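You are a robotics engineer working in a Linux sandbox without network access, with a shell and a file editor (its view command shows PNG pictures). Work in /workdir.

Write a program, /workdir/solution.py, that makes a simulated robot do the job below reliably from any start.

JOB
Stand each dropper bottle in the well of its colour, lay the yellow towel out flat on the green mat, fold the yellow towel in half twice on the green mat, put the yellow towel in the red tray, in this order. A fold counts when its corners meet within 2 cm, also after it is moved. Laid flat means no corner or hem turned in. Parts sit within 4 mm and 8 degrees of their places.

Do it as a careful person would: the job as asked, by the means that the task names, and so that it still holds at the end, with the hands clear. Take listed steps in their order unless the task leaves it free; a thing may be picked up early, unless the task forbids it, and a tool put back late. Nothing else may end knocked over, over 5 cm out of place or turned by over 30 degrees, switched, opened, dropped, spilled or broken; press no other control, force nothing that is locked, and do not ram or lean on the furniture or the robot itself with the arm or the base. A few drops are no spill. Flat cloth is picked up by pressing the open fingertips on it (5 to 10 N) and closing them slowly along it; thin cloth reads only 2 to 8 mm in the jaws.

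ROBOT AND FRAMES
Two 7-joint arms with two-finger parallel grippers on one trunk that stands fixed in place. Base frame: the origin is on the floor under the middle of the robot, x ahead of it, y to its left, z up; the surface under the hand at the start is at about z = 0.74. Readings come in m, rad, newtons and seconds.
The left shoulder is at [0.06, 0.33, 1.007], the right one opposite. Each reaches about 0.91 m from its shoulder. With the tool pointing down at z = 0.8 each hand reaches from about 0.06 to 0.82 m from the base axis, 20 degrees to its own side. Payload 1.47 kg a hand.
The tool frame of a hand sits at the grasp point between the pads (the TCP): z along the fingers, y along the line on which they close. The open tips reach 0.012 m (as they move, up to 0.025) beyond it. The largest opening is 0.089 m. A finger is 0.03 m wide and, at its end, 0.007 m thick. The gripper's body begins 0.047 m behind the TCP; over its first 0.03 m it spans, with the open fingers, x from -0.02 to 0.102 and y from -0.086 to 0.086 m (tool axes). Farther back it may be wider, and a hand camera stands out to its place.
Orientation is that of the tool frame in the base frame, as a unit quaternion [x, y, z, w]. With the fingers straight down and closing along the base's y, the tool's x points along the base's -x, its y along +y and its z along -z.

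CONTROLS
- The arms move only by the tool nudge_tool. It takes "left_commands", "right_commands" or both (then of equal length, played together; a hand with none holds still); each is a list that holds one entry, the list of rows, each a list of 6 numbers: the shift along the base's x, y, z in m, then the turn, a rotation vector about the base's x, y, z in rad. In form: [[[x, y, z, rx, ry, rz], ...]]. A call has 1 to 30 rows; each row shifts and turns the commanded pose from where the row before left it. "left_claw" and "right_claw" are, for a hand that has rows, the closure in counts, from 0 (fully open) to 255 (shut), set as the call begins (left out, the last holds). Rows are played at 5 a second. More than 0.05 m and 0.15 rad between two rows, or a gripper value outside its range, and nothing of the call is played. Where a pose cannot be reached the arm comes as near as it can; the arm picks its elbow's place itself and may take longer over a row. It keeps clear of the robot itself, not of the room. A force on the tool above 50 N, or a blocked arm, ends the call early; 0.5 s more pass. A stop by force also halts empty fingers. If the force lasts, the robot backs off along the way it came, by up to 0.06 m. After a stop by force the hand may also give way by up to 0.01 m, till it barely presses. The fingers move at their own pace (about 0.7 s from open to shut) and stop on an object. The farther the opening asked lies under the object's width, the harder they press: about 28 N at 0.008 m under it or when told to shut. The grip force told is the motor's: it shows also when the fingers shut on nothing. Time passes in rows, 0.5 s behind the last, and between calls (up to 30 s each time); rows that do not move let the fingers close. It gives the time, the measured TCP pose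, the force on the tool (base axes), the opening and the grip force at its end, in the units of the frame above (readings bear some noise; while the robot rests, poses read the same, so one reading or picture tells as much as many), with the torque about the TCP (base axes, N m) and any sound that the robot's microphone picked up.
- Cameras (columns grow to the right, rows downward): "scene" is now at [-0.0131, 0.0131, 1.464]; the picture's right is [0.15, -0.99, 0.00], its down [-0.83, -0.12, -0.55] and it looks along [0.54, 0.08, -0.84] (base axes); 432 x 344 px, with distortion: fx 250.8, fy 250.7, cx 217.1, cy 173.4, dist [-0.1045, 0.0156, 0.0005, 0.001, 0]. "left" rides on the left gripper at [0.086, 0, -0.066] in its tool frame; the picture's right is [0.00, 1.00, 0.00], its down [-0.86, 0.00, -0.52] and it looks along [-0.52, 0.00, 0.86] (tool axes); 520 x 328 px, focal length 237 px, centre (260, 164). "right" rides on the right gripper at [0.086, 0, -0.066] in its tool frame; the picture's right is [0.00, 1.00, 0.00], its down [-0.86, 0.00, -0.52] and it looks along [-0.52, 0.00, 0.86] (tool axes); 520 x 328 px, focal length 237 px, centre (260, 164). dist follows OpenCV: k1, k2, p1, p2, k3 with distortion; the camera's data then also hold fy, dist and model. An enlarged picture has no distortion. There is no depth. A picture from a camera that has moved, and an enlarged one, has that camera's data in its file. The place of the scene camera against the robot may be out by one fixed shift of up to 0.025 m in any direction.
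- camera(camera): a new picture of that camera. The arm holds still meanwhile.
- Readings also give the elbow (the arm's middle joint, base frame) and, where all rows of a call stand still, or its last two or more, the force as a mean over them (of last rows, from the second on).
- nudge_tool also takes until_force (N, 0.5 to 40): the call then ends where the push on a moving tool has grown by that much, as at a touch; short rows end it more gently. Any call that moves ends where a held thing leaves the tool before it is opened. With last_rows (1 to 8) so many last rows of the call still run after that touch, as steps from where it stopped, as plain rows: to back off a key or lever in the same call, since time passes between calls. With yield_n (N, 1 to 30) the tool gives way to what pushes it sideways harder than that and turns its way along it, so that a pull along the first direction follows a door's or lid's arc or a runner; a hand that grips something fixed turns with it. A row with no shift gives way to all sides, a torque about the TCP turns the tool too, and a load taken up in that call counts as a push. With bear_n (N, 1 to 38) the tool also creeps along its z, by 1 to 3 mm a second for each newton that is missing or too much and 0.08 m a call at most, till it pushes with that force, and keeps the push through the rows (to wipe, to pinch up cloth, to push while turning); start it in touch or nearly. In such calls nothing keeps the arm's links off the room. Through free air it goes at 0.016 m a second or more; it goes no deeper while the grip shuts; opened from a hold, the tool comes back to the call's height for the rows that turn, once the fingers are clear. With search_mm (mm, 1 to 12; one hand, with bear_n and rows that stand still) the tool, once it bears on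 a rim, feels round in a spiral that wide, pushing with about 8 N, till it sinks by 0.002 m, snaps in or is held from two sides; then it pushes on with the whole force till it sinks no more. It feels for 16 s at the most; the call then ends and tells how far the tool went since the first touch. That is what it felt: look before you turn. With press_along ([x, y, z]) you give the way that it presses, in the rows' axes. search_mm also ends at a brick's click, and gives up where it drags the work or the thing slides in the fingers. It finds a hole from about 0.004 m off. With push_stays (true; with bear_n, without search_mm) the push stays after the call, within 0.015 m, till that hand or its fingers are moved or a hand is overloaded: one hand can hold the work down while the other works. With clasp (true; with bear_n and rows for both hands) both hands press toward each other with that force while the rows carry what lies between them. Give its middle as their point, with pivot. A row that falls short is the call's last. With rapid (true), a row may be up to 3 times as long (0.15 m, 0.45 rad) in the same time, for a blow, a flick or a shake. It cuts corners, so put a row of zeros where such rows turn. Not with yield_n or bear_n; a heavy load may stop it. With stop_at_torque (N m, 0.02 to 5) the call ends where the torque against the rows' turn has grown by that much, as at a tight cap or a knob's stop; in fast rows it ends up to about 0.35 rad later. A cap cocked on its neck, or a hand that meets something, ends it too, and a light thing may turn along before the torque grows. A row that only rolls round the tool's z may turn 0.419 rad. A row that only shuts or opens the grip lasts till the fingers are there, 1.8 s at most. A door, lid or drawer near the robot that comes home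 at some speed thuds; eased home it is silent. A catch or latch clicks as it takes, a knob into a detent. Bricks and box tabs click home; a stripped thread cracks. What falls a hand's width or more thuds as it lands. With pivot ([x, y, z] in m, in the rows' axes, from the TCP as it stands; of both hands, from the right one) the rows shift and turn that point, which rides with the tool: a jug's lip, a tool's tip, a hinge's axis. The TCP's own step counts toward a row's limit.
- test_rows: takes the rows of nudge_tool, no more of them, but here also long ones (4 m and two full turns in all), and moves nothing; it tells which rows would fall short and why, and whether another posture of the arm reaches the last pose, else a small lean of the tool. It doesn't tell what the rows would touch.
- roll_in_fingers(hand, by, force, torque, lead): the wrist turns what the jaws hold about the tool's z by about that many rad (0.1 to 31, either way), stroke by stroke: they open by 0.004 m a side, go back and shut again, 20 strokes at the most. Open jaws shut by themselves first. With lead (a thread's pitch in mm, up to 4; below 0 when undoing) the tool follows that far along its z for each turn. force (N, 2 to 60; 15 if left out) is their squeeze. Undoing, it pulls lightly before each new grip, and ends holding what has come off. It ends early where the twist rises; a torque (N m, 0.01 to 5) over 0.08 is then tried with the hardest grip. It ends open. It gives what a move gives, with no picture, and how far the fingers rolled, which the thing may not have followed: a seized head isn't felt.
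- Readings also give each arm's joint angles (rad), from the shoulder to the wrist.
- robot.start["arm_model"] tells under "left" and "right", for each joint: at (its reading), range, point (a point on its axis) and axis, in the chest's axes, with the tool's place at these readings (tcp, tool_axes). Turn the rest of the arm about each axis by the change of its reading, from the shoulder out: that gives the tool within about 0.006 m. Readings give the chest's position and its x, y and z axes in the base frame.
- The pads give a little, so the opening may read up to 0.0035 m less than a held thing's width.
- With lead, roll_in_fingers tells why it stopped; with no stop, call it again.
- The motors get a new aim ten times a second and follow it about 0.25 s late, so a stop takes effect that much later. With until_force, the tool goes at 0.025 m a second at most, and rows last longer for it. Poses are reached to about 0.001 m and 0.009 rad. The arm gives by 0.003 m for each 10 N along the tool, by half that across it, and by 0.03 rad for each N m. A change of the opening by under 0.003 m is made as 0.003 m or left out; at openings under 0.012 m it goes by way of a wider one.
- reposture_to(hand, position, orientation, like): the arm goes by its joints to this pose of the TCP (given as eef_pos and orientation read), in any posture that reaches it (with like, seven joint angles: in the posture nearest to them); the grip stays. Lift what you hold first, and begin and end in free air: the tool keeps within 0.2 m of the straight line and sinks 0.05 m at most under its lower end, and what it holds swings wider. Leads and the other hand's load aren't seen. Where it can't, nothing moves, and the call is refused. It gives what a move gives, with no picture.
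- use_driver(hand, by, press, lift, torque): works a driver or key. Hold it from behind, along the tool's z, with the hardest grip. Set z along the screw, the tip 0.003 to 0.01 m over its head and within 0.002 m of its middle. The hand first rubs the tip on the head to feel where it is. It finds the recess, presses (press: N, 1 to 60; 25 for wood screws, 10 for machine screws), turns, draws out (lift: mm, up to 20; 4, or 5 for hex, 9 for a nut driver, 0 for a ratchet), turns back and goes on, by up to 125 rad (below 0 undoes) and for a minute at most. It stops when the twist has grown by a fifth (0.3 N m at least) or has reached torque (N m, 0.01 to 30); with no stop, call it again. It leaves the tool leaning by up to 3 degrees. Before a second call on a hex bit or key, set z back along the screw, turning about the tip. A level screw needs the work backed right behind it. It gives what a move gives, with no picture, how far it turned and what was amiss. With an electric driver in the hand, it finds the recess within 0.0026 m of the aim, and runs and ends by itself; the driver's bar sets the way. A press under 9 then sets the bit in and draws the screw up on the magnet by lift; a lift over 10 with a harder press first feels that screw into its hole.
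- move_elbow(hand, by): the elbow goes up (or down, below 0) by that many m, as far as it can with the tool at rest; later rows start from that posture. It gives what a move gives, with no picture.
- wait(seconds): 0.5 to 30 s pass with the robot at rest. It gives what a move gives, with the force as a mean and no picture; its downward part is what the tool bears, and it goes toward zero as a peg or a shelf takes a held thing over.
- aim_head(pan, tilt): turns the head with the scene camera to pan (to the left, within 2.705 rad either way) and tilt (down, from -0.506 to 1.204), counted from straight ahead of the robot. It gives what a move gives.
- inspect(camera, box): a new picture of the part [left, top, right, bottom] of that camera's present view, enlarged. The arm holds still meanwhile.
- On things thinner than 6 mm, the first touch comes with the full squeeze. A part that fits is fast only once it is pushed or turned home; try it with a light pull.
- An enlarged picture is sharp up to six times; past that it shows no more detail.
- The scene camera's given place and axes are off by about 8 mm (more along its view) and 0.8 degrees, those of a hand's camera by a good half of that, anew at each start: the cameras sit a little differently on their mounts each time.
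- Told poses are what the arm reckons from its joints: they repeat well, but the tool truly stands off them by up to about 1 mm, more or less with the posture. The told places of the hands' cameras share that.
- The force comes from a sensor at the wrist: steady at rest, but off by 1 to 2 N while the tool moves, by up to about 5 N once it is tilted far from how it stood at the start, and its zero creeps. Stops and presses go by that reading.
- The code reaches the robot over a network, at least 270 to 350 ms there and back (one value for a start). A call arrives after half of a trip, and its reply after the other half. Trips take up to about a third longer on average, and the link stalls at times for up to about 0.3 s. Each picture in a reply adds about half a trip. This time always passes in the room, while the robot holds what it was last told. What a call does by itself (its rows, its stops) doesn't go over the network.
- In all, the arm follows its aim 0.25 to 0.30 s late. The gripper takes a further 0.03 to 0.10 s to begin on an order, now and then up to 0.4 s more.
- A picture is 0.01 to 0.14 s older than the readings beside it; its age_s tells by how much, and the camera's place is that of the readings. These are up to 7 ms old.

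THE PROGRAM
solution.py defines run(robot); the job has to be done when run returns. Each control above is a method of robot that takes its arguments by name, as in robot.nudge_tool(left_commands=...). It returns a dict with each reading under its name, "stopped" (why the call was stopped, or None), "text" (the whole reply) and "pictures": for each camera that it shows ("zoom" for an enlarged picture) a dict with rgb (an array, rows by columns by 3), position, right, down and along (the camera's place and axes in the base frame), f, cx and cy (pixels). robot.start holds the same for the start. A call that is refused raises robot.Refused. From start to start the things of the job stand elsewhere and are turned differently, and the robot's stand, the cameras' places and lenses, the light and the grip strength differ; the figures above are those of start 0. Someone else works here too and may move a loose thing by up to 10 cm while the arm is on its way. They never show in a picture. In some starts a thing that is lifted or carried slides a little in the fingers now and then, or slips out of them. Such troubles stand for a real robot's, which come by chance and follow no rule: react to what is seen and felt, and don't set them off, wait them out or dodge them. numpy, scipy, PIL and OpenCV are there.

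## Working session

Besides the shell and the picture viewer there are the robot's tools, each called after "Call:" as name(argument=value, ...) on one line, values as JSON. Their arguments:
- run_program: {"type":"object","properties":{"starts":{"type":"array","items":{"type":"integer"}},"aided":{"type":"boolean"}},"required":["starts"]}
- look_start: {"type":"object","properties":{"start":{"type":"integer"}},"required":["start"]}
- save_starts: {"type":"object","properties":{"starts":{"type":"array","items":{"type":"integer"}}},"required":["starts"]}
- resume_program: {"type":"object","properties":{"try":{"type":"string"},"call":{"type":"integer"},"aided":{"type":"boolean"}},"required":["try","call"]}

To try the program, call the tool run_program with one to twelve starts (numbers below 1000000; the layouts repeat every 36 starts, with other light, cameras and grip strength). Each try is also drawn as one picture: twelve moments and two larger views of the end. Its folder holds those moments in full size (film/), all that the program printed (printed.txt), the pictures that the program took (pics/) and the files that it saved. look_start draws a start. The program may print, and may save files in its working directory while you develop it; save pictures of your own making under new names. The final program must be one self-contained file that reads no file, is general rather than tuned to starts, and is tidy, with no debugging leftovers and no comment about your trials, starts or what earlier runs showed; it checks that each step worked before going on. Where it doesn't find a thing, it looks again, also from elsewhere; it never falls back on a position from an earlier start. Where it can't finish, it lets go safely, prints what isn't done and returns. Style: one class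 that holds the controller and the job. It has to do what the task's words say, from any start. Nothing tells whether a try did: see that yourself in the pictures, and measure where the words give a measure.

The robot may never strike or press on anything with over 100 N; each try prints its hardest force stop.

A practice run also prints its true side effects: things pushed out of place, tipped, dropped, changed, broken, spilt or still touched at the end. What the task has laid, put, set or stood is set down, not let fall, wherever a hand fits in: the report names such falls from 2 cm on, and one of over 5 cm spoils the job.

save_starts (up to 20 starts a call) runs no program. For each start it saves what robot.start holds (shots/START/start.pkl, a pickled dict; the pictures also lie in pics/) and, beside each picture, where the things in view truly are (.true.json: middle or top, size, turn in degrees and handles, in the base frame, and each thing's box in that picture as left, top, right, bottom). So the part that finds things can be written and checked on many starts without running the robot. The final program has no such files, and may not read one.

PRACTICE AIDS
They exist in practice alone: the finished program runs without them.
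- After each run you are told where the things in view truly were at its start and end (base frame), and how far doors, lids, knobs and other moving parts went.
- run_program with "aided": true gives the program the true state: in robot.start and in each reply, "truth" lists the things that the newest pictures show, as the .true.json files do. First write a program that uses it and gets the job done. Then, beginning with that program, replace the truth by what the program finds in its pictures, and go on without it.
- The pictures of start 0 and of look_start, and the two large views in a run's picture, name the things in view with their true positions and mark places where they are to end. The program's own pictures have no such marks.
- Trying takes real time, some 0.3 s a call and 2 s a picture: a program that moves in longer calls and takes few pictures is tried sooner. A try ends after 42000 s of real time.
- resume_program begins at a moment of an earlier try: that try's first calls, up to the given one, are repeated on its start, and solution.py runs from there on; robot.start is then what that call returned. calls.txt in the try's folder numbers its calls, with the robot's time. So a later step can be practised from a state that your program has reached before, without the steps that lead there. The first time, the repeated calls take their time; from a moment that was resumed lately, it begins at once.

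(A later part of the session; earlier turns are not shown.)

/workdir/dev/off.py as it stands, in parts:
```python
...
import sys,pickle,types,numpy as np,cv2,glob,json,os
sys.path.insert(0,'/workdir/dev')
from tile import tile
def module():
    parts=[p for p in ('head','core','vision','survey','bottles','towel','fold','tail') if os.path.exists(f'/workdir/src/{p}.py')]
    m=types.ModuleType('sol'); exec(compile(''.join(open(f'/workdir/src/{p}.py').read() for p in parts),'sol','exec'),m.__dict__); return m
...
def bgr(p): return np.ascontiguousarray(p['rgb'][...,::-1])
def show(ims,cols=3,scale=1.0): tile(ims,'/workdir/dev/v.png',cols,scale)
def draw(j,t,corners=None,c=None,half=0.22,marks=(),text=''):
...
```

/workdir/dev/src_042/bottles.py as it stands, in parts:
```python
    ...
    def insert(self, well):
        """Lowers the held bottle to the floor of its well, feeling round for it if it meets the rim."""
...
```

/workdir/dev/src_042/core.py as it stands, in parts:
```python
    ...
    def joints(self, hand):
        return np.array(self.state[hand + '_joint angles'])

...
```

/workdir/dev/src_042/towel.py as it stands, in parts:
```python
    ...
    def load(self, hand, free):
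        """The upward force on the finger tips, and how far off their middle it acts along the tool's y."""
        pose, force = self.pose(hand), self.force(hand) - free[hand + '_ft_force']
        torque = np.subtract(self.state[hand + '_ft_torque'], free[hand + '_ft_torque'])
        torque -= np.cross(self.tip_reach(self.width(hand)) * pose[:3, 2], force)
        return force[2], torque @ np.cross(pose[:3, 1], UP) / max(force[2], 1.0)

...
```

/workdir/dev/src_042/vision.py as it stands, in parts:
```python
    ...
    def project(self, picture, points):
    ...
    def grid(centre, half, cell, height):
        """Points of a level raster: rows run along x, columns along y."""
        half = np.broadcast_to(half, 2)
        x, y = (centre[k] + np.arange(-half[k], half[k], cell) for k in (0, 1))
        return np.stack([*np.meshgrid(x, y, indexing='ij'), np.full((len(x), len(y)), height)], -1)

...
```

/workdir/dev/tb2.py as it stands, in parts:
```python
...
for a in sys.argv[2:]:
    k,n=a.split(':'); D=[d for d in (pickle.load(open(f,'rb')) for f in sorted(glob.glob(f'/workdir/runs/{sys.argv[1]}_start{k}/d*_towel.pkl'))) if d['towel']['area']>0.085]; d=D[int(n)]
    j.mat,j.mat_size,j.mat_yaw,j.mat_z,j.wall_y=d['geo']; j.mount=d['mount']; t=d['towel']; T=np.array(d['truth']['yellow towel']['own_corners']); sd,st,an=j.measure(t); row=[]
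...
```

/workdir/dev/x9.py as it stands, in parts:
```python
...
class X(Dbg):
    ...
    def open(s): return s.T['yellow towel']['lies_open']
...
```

```bash
cd /workdir; cat dev/sq.py; python3 dev/sq.py 042 0 1 2 6 7 9 11 14 18 60 34 41
```

```text
"one-line action/open sequence: sq.py RUN k.."
import re,sys
for k in sys.argv[2:]:
    out=[]
    for l in open(f'/workdir/runs/{sys.argv[1]}_start{k}/log.txt'):
        m=re.match(r'\[(\d+) [^\]]*\] (.*)',l)
        if not m: continue
        n,t=m.groups()
        if t.startswith('seen area'):
            o=re.search(r'open ([\d.]+) top ([\d.]+) gaps \[(.*)\]',t); e=re.search(r'est (\[.*?\])',t)
            g=[int(x) for x in o.group(3).split(',')] if o else [0]*6
            out.append((f"{round(float(o.group(1))*100)}" if o else '?')+('F' if 'FLAT' in t else 'O' if 'OPEN' in t else '')+(f"(e{e.group(1)[1:-1]} t{g[-1] if g[-1]<200 else g[1]})" if e else ''))
        elif t.startswith('SPREAD'): p=t.split(); out.append(f"S{'+' if p[-1][0]!='-' else '-'}{p[1]}{p[2]}")
        elif t.startswith('SLIDE True'): out.append('sl' if re.search(r', -?0.0\]',t) else 'ctr')
        elif 'FAILED' in t: out.append('x')
        elif re.match('IRON|FOLD|CARRY|NEATEN|BRUSH|STOW|TRAIL|FETCH|DONE|BOTTLES|seen NONE|  laid|  ridge False|  lost|  no plan',t): out.append(t.split(' bias')[0].split(' | ')[0].strip().replace(' True',''))
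    print(k+':',' '.join(out)); print()
0: 18 S-c82a8 x 18 S-c79b35 x 18 S+c80d58 28 S-c109b0 x 28 S+b1c3 33 S-b1a2 79 sl 91 S+c1d1 75 S-b1a1 94 sl 99F FOLD1 51(e3, 3 t7) FOLD2 26(e8 t15) 26(e10 t13) STOW 26(e6 t13) DONE 5

1: 21 S+a1c50 21 S+d26c49 35 S+b2a1 35 S-c0a1 32 S+d83c2 x 19 S+b23a69 20 TRAIL 29 S-d31c1 40 S+a65c35 42

2: 22 S+a2c75 28 S-b1c71 37 S+a1c63 42 S-a3b2 86 sl 97 sl 98 ctr 98 sl 99 S-a2b1 91 sl 100 ctr 100 ctr 100 S+d10c1 92 sl 100 ctr 100 ctr 100F FOLD1 50(e3, 13 t9) FOLD2 29(e80 t78)

6: 20 S+c87d27 26 S-b0a2 52 S+c91d5 43 S-b0a1 62 S+d1a1 98O ctr 99F FOLD1 50(e2, 4 t6) FOLD2 27(e12 t15) 27(e10 t10) STOW 27(e9 t9) DONE 5

7: 26 S-c90a1 28 S+b1a1 29 S+c13b43 66 S-b1a0 x 30 S+c50a9 39 S-c15d4 63 S+b59a1 76 S+a1d1 96 sl 97F FOLD1 50(e12, 2 t10)

9: 20 S-c81a3 x 20 S+c81d3 28 S-b5a2 33 S+c2d2 49 S-b2a29 86 sl 95 ctr 100O ctr 100F FOLD1 49(e4, 4 t11) FOLD2 26(e6 t19) 26(e8 t17) STOW 26(e7 t18) DONE 5

11: 23 S-c76a3 43 S+d2a66 60 S-c2b2 87 sl 99 ctr 100 ctr 98F FOLD1 49(e3, 5 t3) S-d2a1 87 sl 99 ctr 100O ctr 100F FOLD1 51(e21, 12 t17) S+c125a141 38

14: 19 S+c70d12 32 S-c2b1 90 sl 100O ctr 100F FOLD1 51(e3, 9 t9) FOLD2 26(e3 t17) 26(e4 t13) STOW 27(e9 t10) DONE 5

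18: 21 S+d2a2 34 S-c29a2 41 S+b2a3 69 S-c14b4 89 S+d10a1 93 sl 99 ctr 99 ctr 98F FOLD1 49(e19, 3 t19) S+d128b138 33 S-d1b4 69

60: x x x BOTTLES 23 S-c61a4 27 S+d2a38 48 S-c3a13 48 S+c2d1 78 sl 93

34: BOTTLES 23 S-c65a5 39 S+b7a2 96 sl 99 ctr 98 ctr 99F FOLD1 49(e5, 9 t7) FOLD2 27(e13 t16) 26(e12 t12) STOW 27(e14 t10) DONE 5

41: 20 S+c88a25 24 S-c75a1 19 S+c51b18 24 S+d48b0 29 S-a1c2 26 S-a42c3 50 S+a3d1 77 sl 94 ctr 97 ctr 92
```

```bash
cd /workdir; for k in 2 11 18 7 41; do echo "== $k"; grep -E "seen area 0.0(4[0-9]|8[0-9]|9[0-9]|2[0-9])|FOLD|ridge|EVEN|spine|pinch False|give up|SLIDE" runs/042_start$k/log.txt | grep -vE "open 0\.[1-4][0-8]? |open 0\.[1-3]" | cut -c1-190 | sed 's/ t=[0-9]*//; s/seen area//; s/top 0\./t/' | tail -n $([ $k = 2 ] && echo 30 || echo 12); done
```

```text
== 2
[54 r=682]   give up | l [0.538, 0.095, 0.776] F[-1.2, -2.4, 2.8] w0.0032 | r [0.533, -0.05, 0.776] F[-0.6, 1.7, 3.3] w0.0036
[78 r=1247]   give up | l [0.68, 0.11, 0.774] F[-0.7, -0.3, 3.4] w0.0022 | r [0.681, -0.074, 0.78] F[0.3, 1.0, 5.8] w0.0043
[159 r=2657] SLIDE True [-0.06, 0.0]
[164 r=2678]  0.0862 at [-0.024, 0.0] [279, 288, 292, 279] stray 10.7 blunt 2.44 | open 0.97 t757 gaps [269, 281, 290, 295, 385, 417]
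[171 r=2760] SLIDE True [0.048, 0.0]
[178 r=2793]  0.0873 at [0.028, -0.0] [287, 291, 292, 276] stray 10.5 blunt 2.70 | open 0.98 t755 gaps [279, 279, 294, 294, 393, 416]
[187 r=2870] SLIDE True [0.032, 0.002]
[194 r=2899]  0.0873 at [0.064, -0.002] [288, 289, 291, 277] stray 11.9 blunt 2.56 | open 0.98 t755 gaps [279, 281, 293, 294, 395, 415]
[201 r=2976] SLIDE True [-0.06, 0.0]
[208 r=2998]  0.0879 at [0.007, -0.002] [290, 289, 293, 282] stray 11.7 blunt 2.58 | open 0.99 t755 gaps [279, 285, 290, 295, 395, 416]
[240 r=3417]  0.0801 at [0.03, -0.017] [238, 292, 294, 284] stray 12.3 blunt 2.67 | open 0.91 t771 gaps [192, 285, 294, 296, 358, 391]
[249 r=3539] SLIDE True [-0.06, 0.0]
[254 r=3568]  0.0871 at [-0.015, -0.014] [268, 289, 294, 285] stray 14.5 blunt 2.62 | open 1.0 t76 gaps [257, 287, 292, 295, 397, 402]
[261 r=3664] SLIDE True [-0.042, 0.013]
[266 r=3693]  0.0879 at [-0.058, -0.0] [292, 289, 291, 282] stray 11.0 blunt 2.65 | open 1.0 t754 gaps [283, 285, 291, 295, 400, 416]
[276 r=3802] SLIDE True [0.05, 0.002]
[281 r=3834]  0.0887 at [-0.006, -0.001] [293, 292, 293, 280] stray 11.1 blunt 2.60 | open 1.0 t756 gaps [282, 283, 295, 296, 399, 417]
[312 r=4358]  0.0810 at [-0.046, 0.006] [258, 291, 294, 272] stray 25.2 blunt 2.34 | open 0.92 t771 gaps [260, 268, 293, 296, 376, 411]
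[319 r=4431] SLIDE True [0.06, 0.0]
[326 r=4461]  0.0887 at [0.001, 0.009] [289, 293, 292, 284] stray 7.4 blunt 2.41 | open 1.0 t756 gaps [283, 288, 294, 294, 403, 417]
[335 r=4562] SLIDE True [0.049, -0.008]
[343 r=4604]  0.0880 at [0.052, -0.001] [286, 291, 292, 284] stray 6.8 blunt 2.41 | open 1.0 t756 gaps [282, 286, 293, 293, 401, 415]
[353 r=4686] SLIDE True [-0.051, 0.002]
[358 r=4706]  0.0891 at [0.001, 0.002] [289, 289, 296, 291] stray 6.3 blunt 2.39 OPEN FLAT | open 1.0 t757 gaps [287, 289, 291, 297, 405, 418]
[359 r=4716] FOLD1
[376 r=4996]  0.0451 at [-0.037, -0.001] [144, 292, 145, 303] stray 6.6 blunt 2.19 est [3, 13] | open 0.5 t756 gaps [5, 9, 290, 294, 296, 300]
[377 r=5011] FOLD2
[392 r=5247]   ridge True calls 4 | l [0.582, 0.024, 0.787] F[0.0, 0.6, 0.3] w0.004 | r [0.454, 0.022, 0.817] F[0.1, -0.2, 0.0] w0.0029
== 11
[171 r=2459] SLIDE True [0.052, 0.002]
[176 r=2487]  0.0885 at [-0.004, 0.002] [292, 291, 291, 288] stray 6.1 blunt 2.06 OPEN FLAT | open 0.98 t751 gaps [289, 292, 292, 294, 412, 414]
[177 r=2495] FOLD1
[195 r=2792]  0.0442 at [0.014, 0.0] [125, 292, 142, 302] stray 15.2 blunt 2.18 est [3, 5] | open 0.49 t758 gaps [3, 3, 292, 293, 294, 295]
[233 r=3327] SLIDE True [-0.06, 0.0]
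[238 r=3348]  0.0879 at [0.0, -0.008] [281, 293, 292, 293] stray 7.8 blunt 1.95 | open 0.99 t757 gaps [282, 293, 295, 295, 409, 414]
[245 r=3461] SLIDE True [-0.048, 0.006]
[250 r=3493]  0.0886 at [-0.049, -0.003] [293, 291, 290, 293] stray 5.8 blunt 1.95 OPEN | open 1.0 t75 gaps [292, 293, 293, 294, 413, 416]
[259 r=3615] SLIDE True [0.049, 0.002]
[264 r=3642]  0.0893 at [0.002, -0.001] [294, 293, 291, 292] stray 5.5 blunt 2.00 OPEN FLAT | open 1.0 t75 gaps [292, 293, 295, 296, 416, 416]
[265 r=3651] FOLD1
[283 r=3989]  0.0452 at [0.011, 0.002] [140, 292, 139, 306] stray 8.8 blunt 2.06 est [21, 12] | open 0.51 t767 gaps [9, 17, 287, 295, 296, 303]
== 18
[51 r=657]   give up | l [0.634, 0.097, 0.78] F[-3.7, -0.9, 10.4] w0.0021 | r [0.636, -0.049, 0.776] F[-0.6, 0.1, 2.3] w0.0023
[179 r=2825]  0.0817 at [-0.056, 0.008] [265, 293, 290, 290] stray 13.6 blunt 2.15 | open 0.93 t757 gaps [254, 287, 288, 291, 382, 409]
[188 r=2920] SLIDE True [0.06, 0.0]
[193 r=2948]  0.0876 at [-0.007, 0.009] [287, 296, 293, 291] stray 7.2 blunt 2.20 | open 0.99 t76 gaps [285, 289, 291, 292, 406, 411]
[200 r=3022] SLIDE True [-0.048, -0.008]
[205 r=3044]  0.0871 at [-0.055, 0.005] [288, 291, 292, 294] stray 6.4 blunt 2.12 | open 0.99 t759 gaps [286, 290, 290, 293, 405, 414]
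[213 r=3115] SLIDE True [0.052, -0.003]
[218 r=3142]  0.0882 at [-0.001, 0.001] [288, 297, 292, 293] stray 6.7 blunt 2.15 OPEN FLAT | open 0.98 t761 gaps [284, 290, 292, 295, 406, 414]
[219 r=3150] FOLD1
[238 r=3458]  0.0446 at [-0.046, 0.001] [139, 299, 143, 300] stray 10.2 blunt 2.39 est [19, 3] | open 0.49 t763 gaps [13, 19, 289, 290, 293, 293]
== 7
[51 r=571]   give up | l [0.651, 0.162, 0.777] F[0.5, -1.9, 3.5] w0.0031 | r [0.664, -0.025, 0.776] F[0.0, 3.1, 0.7] w0.0023
[103 r=1609]   give up | l [0.573, 0.155, 0.776] F[-0.2, -0.5, 3.0] w0.0117 | r [0.583, -0.02, 0.776] F[-1.0, 1.3, 0.8] w0.0023
[123 r=1937]   give up | l [0.556, 0.219, 1.061] F[0.3, 0.5, 0.5] w0.0 | r [0.547, -0.072, 1.061] F[-0.1, 0.0, -0.4] w0.0016
[259 r=4249]  0.0850 at [-0.047, 0.004] [287, 288, 282, 290] stray 10.0 blunt 1.88 | open 0.96 t757 gaps [282, 286, 289, 290, 397, 415]
[266 r=4338] SLIDE True [0.06, 0.0]
[272 r=4376]  0.0862 at [0.007, 0.005] [289, 292, 291, 289] stray 6.1 blunt 1.88 OPEN FLAT | open 0.97 t752 gaps [286, 290, 290, 293, 403, 417]
[273 r=4385] FOLD1
[293 r=4677]  0.0437 at [-0.049, -0.002] [127, 304, 126, 299] stray 16.5 blunt 2.14 est [12, 2] | open 0.5 t757 gaps [9, 10, 287, 295, 296, 304]
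== 41
[53 r=756]   give up | l [0.364, 0.092, 0.773] F[-1.8, -3.4, 6.5] w0.0043 | r [0.378, -0.043, 0.779] F[1.7, 2.7, 6.7] w0.0043
[75 r=1243]   give up | l [0.526, 0.1, 0.776] F[0.1, -0.7, 2.1] w0.0032 | r [0.529, -0.062, 0.782] F[1.0, -0.5, 9.0] w0.0059
[98 r=1783]   give up | l [0.376, 0.092, 0.776] F[-2.1, -0.6, 3.8] w0.004 | r [0.364, -0.044, 0.772] F[-0.5, -0.1, 2.2] w0.0052
[123 r=2305]   give up | l [0.369, 0.098, 0.776] F[-1.6, -0.5, 3.8] w0.0032 | r [0.364, -0.056, 0.777] F[-1.5, -0.3, 5.0] w0.0029
[144 r=2862]   give up | l [0.526, 0.115, 0.776] F[0.4, -1.3, 4.5] w0.004 | r [0.526, -0.077, 0.776] F[0.8, 1.7, 2.3] w0.0036
[185 r=3503]  0.0438 at [0.094, 0.005] [157, 261, 146, 291] stray 15.0 blunt 2.59 | open 0.5 t779 gaps [102, 125, 233, 243, 290, 315]
[223 r=4142] SLIDE True [0.06, 0.0]
[230 r=4178]  0.0832 at [0.049, -0.018] [279, 292, 274, 278] stray 14.1 blunt 2.44 | open 0.94 t763 gaps [273, 277, 277, 278, 365, 414]
[237 r=4270] SLIDE True [-0.049, 0.018]
[242 r=4297]  0.0871 at [-0.004, -0.003] [280, 288, 290, 296] stray 14.5 blunt 2.46 | open 0.97 t759 gaps [274, 274, 292, 295, 383, 418]
[249 r=4384] SLIDE True [-0.045, 0.003]
[256 r=4414]  0.0820 at [-0.042, -0.021] [279, 292, 291, 250] stray 16.8 blunt 2.42 | open 0.92 t759 gaps [250, 273, 278, 292, 378, 394]
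```

```bash
cd /workdir; grep -vE "^   plan|well shift|touch after" runs/042_start60/log.txt | cut -c1-200 | sed -n '1,200p' | grep -nE "FAILED|fallen|righted|pushed|felt|found|filled|BOTTLES|stopped|REFUSED|force|left the tool" | cut -c1-220 | head -40; for k in 0 1 2 6 7 9 11 14 18 60 34 41; do echo "$k: $(grep -cE 'REFUSED' runs/042_start$k/log.txt) $(grep -E '^   \(' runs/042_start$k/log.txt | sed 's/^ *([0-9]* //' | cut -c1-70 | sed 's/[0-9.]\+/N/g' | sort | uniq -c | sort -rn | head -5 | tr '\n' ';' | tr -s ' ' | cut -c1-330)"; done
```

```text
3:[53 t=89 r=251] found 11+0/11 {'blue': 3, 'orange': 2, 'purple': 3, 'black': 1, 'white': 1, 'pink': 1, 'green': 3, 'yellow': 2, 'red': 1, 'brown': 1, 'teal': 1}{}
5:[107 t=172 r=541] FAILED black (array([0.5  , 0.188, 0.78 ]), 0) | l [0.497, 0.187, 0.88] F[0.0, 0.2, -0.2] w0.0318
7:[127 t=210 r=658] found 11+0/11 {'blue': 3, 'orange': 2, 'purple': 3, 'pink': 1, 'white': 1, 'green': 3, 'red': 1, 'yellow': 2, 'black': 2, 'teal': 1, 'brown': 1}{}
16:[286 t=461 r=1637] FAILED blue (array([0.502, 0.187, 0.78 ]), 0) | l [0.498, 0.187, 0.912] F[-0.3, 0.0, 0.0] w0.0318
18:[303 t=491 r=1745] found 4+0/4 {'orange': 3, 'red': 4, 'blue': 5, 'teal': 1}{}
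21:[372 t=607 r=2174] FAILED orange (array([0.502, 0.183, 0.78 ]), 0) | l [0.498, 0.184, 0.912] F[0.0, 0.0, 0.0] w0.0318
23:[390 t=638 r=2264] found 3+0/3 {'orange': 5, 'red': 4, 'teal': 1}{}
28:[443 t=722 r=2538] filled [0, 1, 2, 3, 4, 5, 6, 7, 8, 9, 10] racked [0, 1, 2, 3, 4, 5, 6, 7, 8, 9, 10]
29:[443 t=722 r=2538] BOTTLES True bias [1.3, 0.0]
0: 3  3 reposture_to) REFUSED it found no way there; nothing moved; 1 nudge_tool) stopped in row N (left hand): the held thing left the tool;
1: 0  2 nudge_tool) stopped in row N (right hand): the held thing left the too; 1 nudge_tool) left hand out of reach, approached as far as the arm can: ;
2: 0 
6: 0 
7: 0  1 nudge_tool) stopped in row N (left hand): the held thing left the tool;
9: 1  1 reposture_to) REFUSED it found no way there; nothing moved;
11: 0  1 nudge_tool) stopped in row N (right hand): the held thing left the too;
14: 0 
18: 0  1 nudge_tool) stopped in row N (left hand): the held thing left the tool;
60: 0 
34: 0 
41: 0  1 nudge_tool) stopped in row N (left hand): the arm was blocked; the com;
```

```bash
cd /workdir; grep -B7 "FAILED" runs/042_start60/log.txt | cut -c1-170 | head -26; grep -B3 -A3 "blocked" runs/042_start41/log.txt | cut -c1-230; tail -4 runs/042_start2/log.txt | cut -c1-200; cat dev/tb3.py | head -20; ls runs/042_start11 | tr '\n' ' '
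```

```text
[86 t=139 r=424]   touch after 10.6/14
[89 t=143 r=441]   touch after 9.9/14
[92 t=148 r=458]   touch after 10.2/14
[95 t=152 r=473]   touch after 10.0/14
[98 t=157 r=487]   touch after 11.7/14
[101 t=161 r=502]   touch after 9.6/14
[105 t=169 r=532]   touch after 13.6/26
[107 t=172 r=541] FAILED black (array([0.5  , 0.188, 0.78 ]), 0) | l [0.497, 0.187, 0.88] F[0.0, 0.2, -0.2] w0.0318
--
[265 t=428 r=1479]   touch after 9.4/14
[268 t=432 r=1498]   touch after 10.4/14
[271 t=436 r=1520]   touch after 11.2/14
[274 t=441 r=1547]   touch after 9.9/14
[277 t=445 r=1566]   touch after 12.0/14
[280 t=450 r=1583]   touch after 9.4/14
[284 t=458 r=1627]   touch after 13.7/26
[286 t=461 r=1637] FAILED blue (array([0.502, 0.187, 0.78 ]), 0) | l [0.498, 0.187, 0.912] F[-0.3, 0.0, 0.0] w0.0318
--
[351 t=572 r=2038]   touch after 10.3/14
[354 t=576 r=2056]   touch after 11.0/14
[357 t=581 r=2076]   touch after 9.7/14
[360 t=585 r=2096]   touch after 9.7/14
[363 t=590 r=2114]   touch after 10.4/14
[366 t=594 r=2132]   touch after 9.6/14
[370 t=604 r=2164]   touch after 15.5/27
[372 t=607 r=2174] FAILED orange (array([0.502, 0.183, 0.78 ]), 0) | l [0.498, 0.184, 0.912] F[0.0, 0.0, 0.0] w0.0318
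[230 t=522 r=4178] seen area 0.0832 at [0.049, -0.018] [279, 292, 274, 278] stray 14.1 blunt 2.44 | open 0.94 top 0.763 gaps [273, 277, 277, 278, 365, 414]
[237 t=542 r=4270] SLIDE True [-0.049, 0.018]
[242 t=548 r=4297] seen area 0.0871 at [-0.004, -0.003] [280, 288, 290, 296] stray 14.5 blunt 2.46 | open 0.97 top 0.759 gaps [274, 274, 292, 295, 383, 418]
   (248 nudge_tool) stopped in row 7 (left hand): the arm was blocked; the commanded pose is now the measured one
[249 t=568 r=4384] SLIDE True [-0.045, 0.003]
[256 t=577 r=4414] seen area 0.0820 at [-0.042, -0.021] [279, 292, 291, 250] stray 16.8 blunt 2.42 | open 0.92 top 0.759 gaps [250, 273, 278, 292, 378, 394]
[258 t=584 r=4429] HALT
[387 t=828 r=5128]   pinch True calls 5 {'r': 0.0058}
[392 t=842 r=5247]   ridge True calls 4 | l [0.582, 0.024, 0.787] F[0.0, 0.6, 0.3] w0.004 | r [0.454, 0.022, 0.817] F[0.1, -0.2, 0.0] w0.0029
[404 t=865 r=5404] seen area 0.0255 at [-0.067, 0.009] [172, 137, 145, 137] stray 41.7 blunt 2.08 est [80] | open 0.29 top 0.764 gaps [4, 17, 18, 72, 75, 78]
[404 t=865 r=5404] HALT
"rectified views of quartered towels"
from off import *
j=job(3); ims=[]
for a in sys.argv[2:]:
    for d in (pickle.load(open(f,'rb')) for f in sorted(glob.glob(f'/workdir/runs/{sys.argv[1]}_start{a}/d*_towel.pkl'))):
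        T=np.array(d['truth']['yellow towel']['own_corners']); t=d['towel']
        if np.linalg.norm(T[:,None]-T,axis=2).max()>0.04: continue
        j.mat,j.mat_size,j.mat_yaw,j.mat_z,j.wall_y=d['geo']; j.mount=d['mount']
        pts=j.grid(t['middle'],0.125,0.001,j.mat_z+0.006); im=np.nan_to_num(j.sample(t['picture'],pts))[::-1,::-1,::-1].astype(np.uint8).copy(); N=im.shape[0]
        P=lambda p:(int(round(N-1-(p[1]-pts[0,0,1])/0.001)),int(round(N-1-(p[0]-pts[0,0,0])/0.001)))
        for c in T: cv2.circle(im,P(c),2,(0,0,255),1)
        cv2.putText(im,f"{a}/{d['n']} top{d['truth']['yellow towel']['top_z']}",(2,12),0,0.42,(255,255,255),1); ims.append(im[:250,:250])
while len(ims)%5: ims.append(ims[0]*0)
cv2.imwrite('v.png',np.vstack([np.hstack(ims[i:i+5]) for i in range(0,len(ims),5)]))
calls.txt d001_towel.pkl d002_marks.pkl d003_towel.pkl d004_marks.pkl d005_towel.pkl d006_marks.pkl d007_towel.pkl d008_towel.pkl d009_towel.pkl d010_towel.pkl d011_towel.pkl d012_marks.pkl d013_towel.pkl d014_towel.pkl d015_towel.pkl d016_towel.pkl d017_towel.pkl d018_marks.pkl d019_towel.pkl film film.png joints.txt log.txt pics printed.txt solution.py 
```

```bash
cd /workdir; cat > dev/tv.py <<'EOF'
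"tv.py RUN k:n ... rectified towel views with true corners"
import sys,glob,pickle,numpy as np,cv2
sys.path.insert(0,'/workdir/dev')
ns={}; exec(''.join(open(f'/workdir/src/{p}.py').read() for p in ('head','core','vision','survey','bottles','towel','fold','tail')),ns)
Job=ns['Job']; ims=[]
for a in sys.argv[2:]:
    k,n=a.split(':'); 
    for f in sorted(glob.glob(f'/workdir/runs/{sys.argv[1]}_start{k}/d*_towel.pkl')):
        d=pickle.load(open(f,'rb'))
        if d['n']==int(n): break
    t=d['towel']; j=Job.__new__(Job); j.mount=d['mount']; p=dict(t['picture'])
    c=t['middle']; P=j.grid(c,[0.18,0.18],0.0008,t['height'])
    px=j.project(p,P).astype(np.float32); im=cv2.remap(p['rgb'],px[...,0],px[...,1],cv2.INTER_LINEAR)
    im=np.ascontiguousarray(im[::-1,::-1,::-1])
    for nm,C in zip('abcd',d['truth']['yellow towel']['own_corners']):
        q=((c+0.18-np.array(C[:2]))/0.0008)[::-1].astype(int); cv2.circle(im,tuple(q.tolist()),3,(0,0,255),-1); cv2.putText(im,nm+str(round((C[2]-0.742)*1000)),tuple((q+[4,-4+12*('abcd'.index(nm)%2)]).tolist()),0,0.4,(255,255,255))
    cv2.putText(im,a,(5,15),0,0.5,(255,255,255)); ims.append(cv2.resize(im,(450,450)))
while len(ims)%3: ims.append(ims[0]*0)
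cv2.imwrite('/workdir/dev/v.png',np.vstack([np.hstack(ims[i:i+3]) for i in range(0,len(ims),3)]))
EOF
python3 dev/tv.py 042 11:195 7:293 11:283 18:238 2:376 2:404 && echo ok
```

```text
ok
```

View /workdir/dev/v.png

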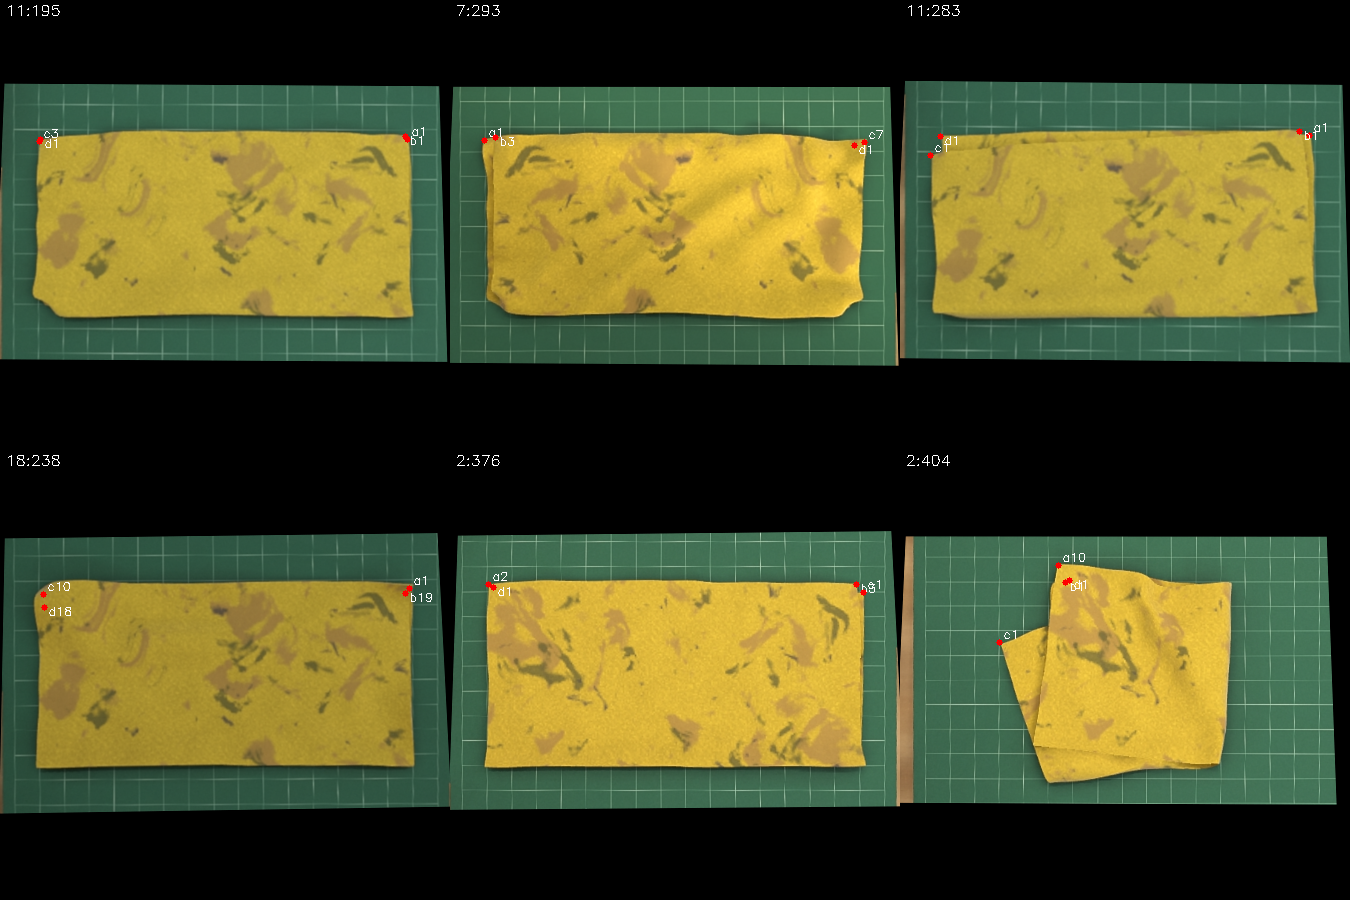

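```bash
cd /workdir; sed -n '/def held_foot/,/def aim_at_fallen/p' src/bottles.py | head -230; grep -vE "^   plan" runs/042_start60/log.txt | cut -c1-150 | sed -n '4,22p'
```

```text
    def held_foot(self):
        return self.pose('left')[:3, :3] @ self.held + self.pose('left')[:3, 3]

    def aim_at_well(self, well, reach):
        """Corrects the stand's place from a picture of a well, and gives the picture; None if the stand has moved."""
        ring = self.wells()[well]
        picture = self.enlarge('left', np.array(list(product((-0.05, 0.05), (-0.05, 0.05), (0,)))) + [[ring], [self.held_foot()]])
        shifts = self.grid([0, 0], reach, reach / 20, 0).reshape(-1, 1, 3)
        near = np.linalg.norm(self.wells() - ring, axis=1) < 0.06
        fit = self.ring_fit(picture, self.wells()[near] + shifts, reach / 8) + self.ring_fit(picture, ring + shifts, reach / 8)
        shift, unlike = shifts[fit.argmax(), 0], np.sort(self.unlike_rings([picture])[near])[0]
        if fit.max() < 1.4 * np.median(fit) or np.linalg.norm(shift) > 0.003 or not unlike < 0.45:
            return None
        self.stand = self.stand + shift
        return picture

    def sink(self, depth, speed):
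        """Lowers the left hand gently; True if what it holds touches on the way."""
        self.shift(['left'], -depth * UP, speed=speed, until_force=3)
        return bool(self.state['stopped'])

    def insert(self, well):
        """Lowers the held bottle to the floor of its well, feeling round for it if it meets the rim."""
        self.shift(['left'], self.wells()[well] + 0.008 * UP - self.held_foot(), speed=0.15, settle=1)
        picture = self.aim_at_well(well, 0.004)
        if picture is None:
            return False
        across = self.pose('left')[:3, 1]
        ahead, offsets = np.cross(across, UP), np.linspace(-0.0025, 0.0025, 26)
        self.held[1] += offsets[self.edge_fit(picture, self.held_foot() + offsets[:, None] * across, UP, BOTTLE_FLANKS).argmax()]
        ring = self.wells()[well]
        for probe in PROBES:
            x, y = self.bias + probe
            over = self.moved(self.pose('left'), ring + x * ahead + y * across - self.held_foot())
            self.move({'left': [self.moved(over, 0.008 * UP)]}, speed=0.05)
            if not self.sink(0.014, 0.012) and not self.sink(WELL_DEPTH - 0.009, 0.025):
                self.sink(0.012, 0.008)
            if not self.holds_bottle():
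                return False
            if self.held_foot()[2] < ring[2] - 0.5 * WELL_DEPTH:
                self.bias = np.clip(self.bias + 0.6 * probe, -0.002, 0.002)
                return True
            self.shift(['left'], (ring[2] + 0.008 - self.held_foot()[2]) * UP, speed=0.05)
        return False

    def release_bottle(self, well):
        """Opens the fingers and lifts them clear of all bottles."""
        self.stay(['left'], opening=min(self.width('left') + 0.015, JAW_SPAN))
        self.held = None
        rise = max(self.table_z + self.headroom(well) + 0.039 - self.pose('left')[2, 3], 0.03)
        self.leave({'left': [self.moved(self.pose('left'), rise * UP)]})

    def free_spots(self):
        """Places on the mat where a bottle can be set down."""
        others = [*self.feet.values(), *(foot + 0.04 * axis for foot, axis in self.fallen.values())]
        spots = [np.array([*(self.mat + [x, y]), self.mat_z]) for y in (0.06, -0.02) for x in (-0.09, 0.0, 0.09)]
        return [spot for spot in spots if all(np.linalg.norm(other - spot) > 0.08 for other in others)] or spots

    def set_bottle_down(self, well):
        """Stands the held bottle on a free spot of the mat, to take it anew."""
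        self.shift(['left'], (self.table_z + self.headroom(well) - self.held_foot()[2]) * UP, speed=0.1)
        pose, foot = self.pose('left'), self.held_foot()
        for spot in sorted(self.free_spots(), key=lambda spot: abs(spot[0] - 0.55)):
            path = [self.moved(pose, spot - foot + height * UP) for height in (foot[2] - spot[2], 0.015)]
            if self.follow('left', self.joints('left')[None], np.array([[pose, *path]]))[1][0] < 0.002:
                self.move({'left': path}, speed=0.15)
                break
        self.sink(self.held_foot()[2] - self.table_z + 0.01, 0.012)
        self.release_bottle(well)

    def carry_bottle(self, lifted, over):
        """Lifts the held bottle and takes it to a pose; half way along a long carry the elbow is seen to."""
        path, half = [lifted, over], self.step(lifted, over) / 2
        if np.linalg.norm(half[:3]) > 0.15:
            if not self.move({'left': [path.pop(0), self.moved(lifted, half[:3], half[3:])]}, speed=0.2):
                return False
            self.shun_wall(path)
        return self.move({'left': path}, speed=0.2, settle=1) and self.holds_bottle()

    def rack_bottle(self, well, plan):
        """Takes a bottle to its well; False if that fails on the way."""
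        if not self.enter(plan, CAP_OPENING):
            return False
        path, foot = plan['left']['path'], self.aim_at_bottle(well)
        if foot is not None:
            grip, lifted = (self.moved(pose, foot - self.feet[well]) for pose in path[1:3])
            if self.move({'left': [self.moved(grip, 0.03 * UP), grip]}, speed=0.1, settle=1):
                self.stay(['left'], opening=0.01)
                self.held = (foot - self.pose('left')[:3, 3]) @ self.pose('left')[:3, :3] * [1, 0, 1]
        if not self.holds_bottle():
            self.refuted.append((self.feet[well], False))
            return False
        del self.feet[well]
        if self.carry_bottle(lifted, path[3]) and self.aim_at_well(well, 0.006) and self.insert(well):
            self.racked.add(well)
            self.release_bottle(well)
            return True
        if self.holds_bottle():
            self.set_bottle_down(well)
        return False

    def aim_at_fallen(self, well):
[57 t=97 r=272] aim black err [0.3, -0.6] moved [1.0, -0.9] tilt 0.50
[63 t=105 r=299]   well shift [0.0, 0.0]  foot-true [0.6, -0.4, 1.2] tilt 0 w 0.0168
[65 t=109 r=311]   touch after 10.6/14
[68 t=113 r=328]   touch after 10.4/14
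[71 t=117 r=347]   touch after 10.6/14
[74 t=121 r=363]   touch after 9.8/14
[77 t=126 r=377]   touch after 10.3/14
[80 t=130 r=392]   touch after 10.5/14
[83 t=134 r=408]   touch after 9.1/14
[86 t=139 r=424]   touch after 10.6/14
[89 t=143 r=441]   touch after 9.9/14
[92 t=148 r=458]   touch after 10.2/14
[95 t=152 r=473]   touch after 10.0/14
[98 t=157 r=487]   touch after 11.7/14
[101 t=161 r=502]   touch after 9.6/14
[105 t=169 r=532]   touch after 13.6/26
[107 t=172 r=541] FAILED black (array([0.5  , 0.188, 0.78 ]), 0) | l [0.497, 0.187, 0.88] F[0.0, 0.2, -0.2] w0.0318
[112 t=179 r=561] stand True ([0.12, 0.275], np.float64(-0.001))
[127 t=210 r=658] found 11+0/11 {'blue': 3, 'orange': 2, 'purple': 3, 'pink': 1, 'white': 1, 'green': 3, 'red': 1, 'yellow': 2, 'black': 2, 'teal': 1,
```

```bash
cd /workdir; python3 - <<'EOF'
import numpy as np
from numpy import array
L=[eval(l.replace('np.float64','')) for l in open('runs/042_start60/joints.txt')]
for n,c,o,kw in L:
    if 60<=n<=72 or 133<=n<=141: print(n,c[:5],o['left_eef_pos'],o['left_ft_force'],o['left_ft_torque'],o['left_width'],o['left_elbow'],{k[5:]:v for k,v in kw.items() if 'comm' in k})
EOF
grep -vE "^   plan" runs/042_start60/log.txt | grep -E "aim |well shift|touch after" | cut -c1-110 | awk '/touch/{printf "%s ", $NF; next}{printf "\n%s ", $0}' | sed 's/t=[0-9]* r=[0-9]*//; s/well shift//' | cut -c1-170 | tail -28; head -2 runs/042_start60/log.txt; for r in 037_start60 042_start34; do grep -cE "touch after" runs/$r/log.txt; done; grep -c "FAILED" runs/037_start*/log.txt | tr '\n' ' '
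```

```text
60 nudge [0.5723, 0.3993, 0.9173] [0.2, -0.1, -0.3] [0.01, 0.0, 0.0] 0.0168 [0.129, 0.206, 1.269] {'commands': (8, [-0.004, -0.129, 0.101, -0.007, 0.0, -0.52])}
62 nudge [0.5716, 0.3998, 0.8478] [-0.2, 0.1, -0.1] [-0.01, -0.01, -0.01] 0.0168 [0.1697, 0.2111, 1.257] {'commands': (4, [-0.0, 0.001, -0.069, 0.0, 0.0, 0.0])}
64 nudge [0.5723, 0.4029, 0.8492] [-0.2, 0.0, 0.0] [0.01, -0.01, 0.0] 0.0168 [0.1711, 0.2118, 1.2571] {'commands': (1, [0.0, 0.003, 0.0, 0.0, 0.0, 0.0])}
65 nudge [0.5721, 0.4029, 0.8386] [-0.4, 0.1, 0.7] [-0.04, 0.0, -0.02] 0.0168 [0.1779, 0.2091, 1.252] {'commands': (6, [0.0, 0.0, -0.014, 0.0, 0.0, 0.0])}
66 nudge [0.572, 0.4028, 0.8474] [-0.2, 0.3, -0.3] [-0.05, -0.02, -0.03] 0.0168 [0.172, 0.2109, 1.256] {'commands': (1, [0.0, 0.0, 0.01, 0.0, 0.0, 0.0])}
67 nudge [0.5698, 0.4024, 0.8489] [-0.2, 0.4, -0.6] [-0.05, -0.04, -0.03] 0.0168 [0.1691, 0.2121, 1.2579] {'commands': (1, [-0.002, -0.0, 0.001, 0.0, 0.0, 0.0])}
68 nudge [0.57, 0.4021, 0.8385] [-0.4, 0.1, 0.5] [-0.04, -0.04, -0.03] 0.0168 [0.1761, 0.2089, 1.253] {'commands': (6, [0.0, 0.0, -0.014, 0.0, 0.0, 0.0])}
69 nudge [0.5696, 0.4031, 0.8473] [-0.3, 0.2, -0.1] [-0.04, -0.04, -0.02] 0.0168 [0.1701, 0.2109, 1.2571] {'commands': (1, [0.0, 0.0, 0.01, 0.0, 0.0, 0.0])}
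70 nudge [0.5743, 0.4023, 0.8491] [-0.2, 0.0, -0.5] [0.0, -0.05, 0.0] 0.0168 [0.172, 0.2089, 1.2547] {'commands': (1, [0.004, -0.001, 0.001, 0.0, 0.0, 0.0])}
71 nudge [0.5747, 0.402, 0.8385] [-0.6, 0.1, 0.7] [-0.05, -0.03, -0.02] 0.0168 [0.179, 0.2069, 1.2499] {'commands': (6, [0.0, 0.0, -0.014, 0.0, 0.0, 0.0])}
72 nudge [0.5745, 0.4017, 0.8483] [-0.3, 0.2, -0.5] [-0.02, -0.05, -0.02] 0.0168 [0.172, 0.209, 1.2541] {'commands': (1, [0.0, 0.0, 0.01, 0.0, 0.0, 0.0])}
133 nudge [0.4823, 0.3754, 0.8195] [-0.2, 0.3, 0.1] [-0.04, -0.04, 0.0] 0.0168 [0.1601, 0.174, 1.2401] {'commands': (1, [0.0, 0.0, 0.0, 0.0, 0.0, 0.0])}
134 nudge [0.5839, 0.3581, 0.9202] [-0.6, 0.1, -0.7] [-0.02, -0.09, 0.0] 0.0168 [0.198, 0.1911, 1.2309] {'commands': (7, [0.101, -0.018, 0.101, -0.002, -0.004, -0.004])}
136 nudge [0.5836, 0.358, 0.8508] [-0.2, 0.3, -0.1] [-0.04, -0.04, 0.0] 0.0168 [0.217, 0.181, 1.211] {'commands': (4, [-0.0, -0.0, -0.069, 0.0, 0.0, 0.0])}
138 nudge [0.5841, 0.3575, 0.852] [-0.3, 0.5, -0.1] [-0.08, -0.04, 0.01] 0.0168 [0.2169, 0.181, 1.2121] {'commands': (1, [0.0, -0.0, 0.001, 0.0, 0.0, 0.0])}
139 nudge [0.5838, 0.3578, 0.8375] [-0.2, 0.4, 0.1] [-0.06, -0.03, 0.0] 0.0168 [0.2219, 0.179, 1.207] {'commands': (6, [0.0, 0.0, -0.014, 0.0, 0.0, 0.0])}
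140 nudge [0.5839, 0.3575, 0.8307] [-0.2, 0.2, -0.3] [-0.03, -0.03, 0.0] 0.0168 [0.2239, 0.1789, 1.204] {'commands': (2, [0.0, 0.0, -0.007, 0.0, 0.0, 0.0])}
141 nudge [0.584, 0.3579, 0.8277] [-0.3, -0.1, -0.3] [0.01, -0.07, 0.0] 0.0168 [0.2249, 0.178, 1.2032] {'commands': (8, [0.0, 0.0, -0.012, 0.0, 0.0, 0.0])}
[57 ] aim black err [0.3, -0.6] moved [1.0, -0.9] tilt 0.50 
[63 ]    [0.0, 0.0]  foot-true [0.6, -0.4, 1.2] tilt 0 w 0.0168 10.6/14 10.4/14 10.6/14 9.8/14 10.3/14 10.5/14 9.1/14 10.6/14 9.9/14 10.2/14 10.0/14 11.7/14 9.6/14 13.6/2
[131 ] aim white err [-0.6, -0.1] moved [-1.4, 0.6] tilt 0.01 
[137 ]    [0.4, 0.2]  foot-true [-0.0, -0.2, 1.1] tilt 0 w 0.0168 3.0/12 
[145 ] aim pink err [-1.1, 0.1] moved [-0.4, -0.2] tilt 0.01 
[151 ]    [0.4, -0.2]  foot-true [-0.3, -0.5, 3.1] tilt 1 w 0.0168 1.0/12 
[159 ] aim green err [-0.5, -0.3] moved [1.7, 1.4] tilt 0.00 
[166 ]    [-0.2, -0.4]  foot-true [-0.3, 0.3, 1.3] tilt 0 w 0.0168 2.4/12 
[174 ] aim black err [-0.4, -0.4] moved [-1.7, 1.3] tilt 0.00 
[180 ]    [0.0, -0.2]  foot-true [-0.8, 0.2, 1.1] tilt 1 w 0.0168 3.7/12 
[188 ] aim purple err [-0.3, -0.0] moved [2.9, -1.3] tilt 0.00 
[195 ]    [0.0, 0.4]  foot-true [-0.3, -1.0, 1.5] tilt 1 w 0.0168 3.1/12 
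[203 ] aim yellow err [-1.0, -0.3] moved [-2.8, -0.1] tilt 0.01 
[209 ]    [0.0, -0.2]  foot-true [-1.2, -0.3, 0.6] tilt 0 w 0.0168 2.8/12 
[218 ] aim brown err [-0.0, -0.4] moved [-1.3, -0.2] tilt 0.00 
[224 ]    [0.4, -0.2]  foot-true [-0.6, 0.5, 1.1] tilt 1 w 0.0168 9.7/14 3.4/12 
[236 ] aim blue err [0.2, -0.2] moved [0.4, -3.5] tilt 0.49 
[242 ]    [-0.4, -0.4]  foot-true [0.3, -0.8, 1.0] tilt 0 w 0.0168 9.8/14 9.7/14 10.4/14 10.5/14 10.4/14 10.0/14 9.4/14 9.4/14 10.4/14 11.2/14 9.9/14 12.0/14 9.4/14 13.7/
[307 ] aim blue err [-0.6, 0.1] moved [-3.4, 4.3] tilt 0.00 
[313 ]    [-0.2, -0.2]  foot-true [-0.6, -0.4, 0.9] tilt 1 w 0.0168 2.8/12 
[321 ] aim orange err [0.4, 1.2] moved [-1.9, -0.6] tilt 0.50 
[328 ]    [0.0, -0.4]  foot-true [1.6, -0.6, 0.5] tilt 2 w 0.0171 10.3/14 10.1/14 10.6/14 10.1/14 10.3/14 10.1/14 10.1/14 10.3/14 11.0/14 9.7/14 9.7/14 10.4/14 9.6/14 15.
[394 ] aim orange err [-0.2, 0.2] moved [-3.0, 3.9] tilt 0.01 
[400 ]    [0.2, 0.0]  foot-true [-0.2, -0.3, 1.4] tilt 1 w 0.0168 2.9/12 
[408 ] aim teal err [-0.2, -0.2] moved [-1.5, 0.5] tilt 0.00 
[414 ]    [0.0, 0.0]  foot-true [-0.7, -0.4, 1.0] tilt 1 w 0.0168 2.3/12 
[422 ] aim red err [-0.3, 0.2] moved [-3.6, -2.1] tilt 0.01 
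[428 ]    [0.0, 0.0]  foot-true [0.6, -0.5, 1.1] tilt 1 w 0.0168 3.6/12 
[31 t=55 r=150] survey True [0.51, 0.125] 0.474 -0.225
[38 t=65 r=181] stand True ([0.12, 0.275], np.float64(-0.001))
11
27
runs/037_start20/log.txt:15 runs/037_start26/log.txt:9 runs/037_start28/log.txt:13 runs/037_start31/log.txt:46 runs/037_start32/log.txt:12 runs/037_start34/log.txt:2 runs/037_start39/log.txt:16 runs/037_start40/log.txt:21 runs/037_start41/log.txt:37 runs/037_start49/log.txt:31 runs/037_start54/log.txt:12 runs/037_start60/log.txt:14 
```

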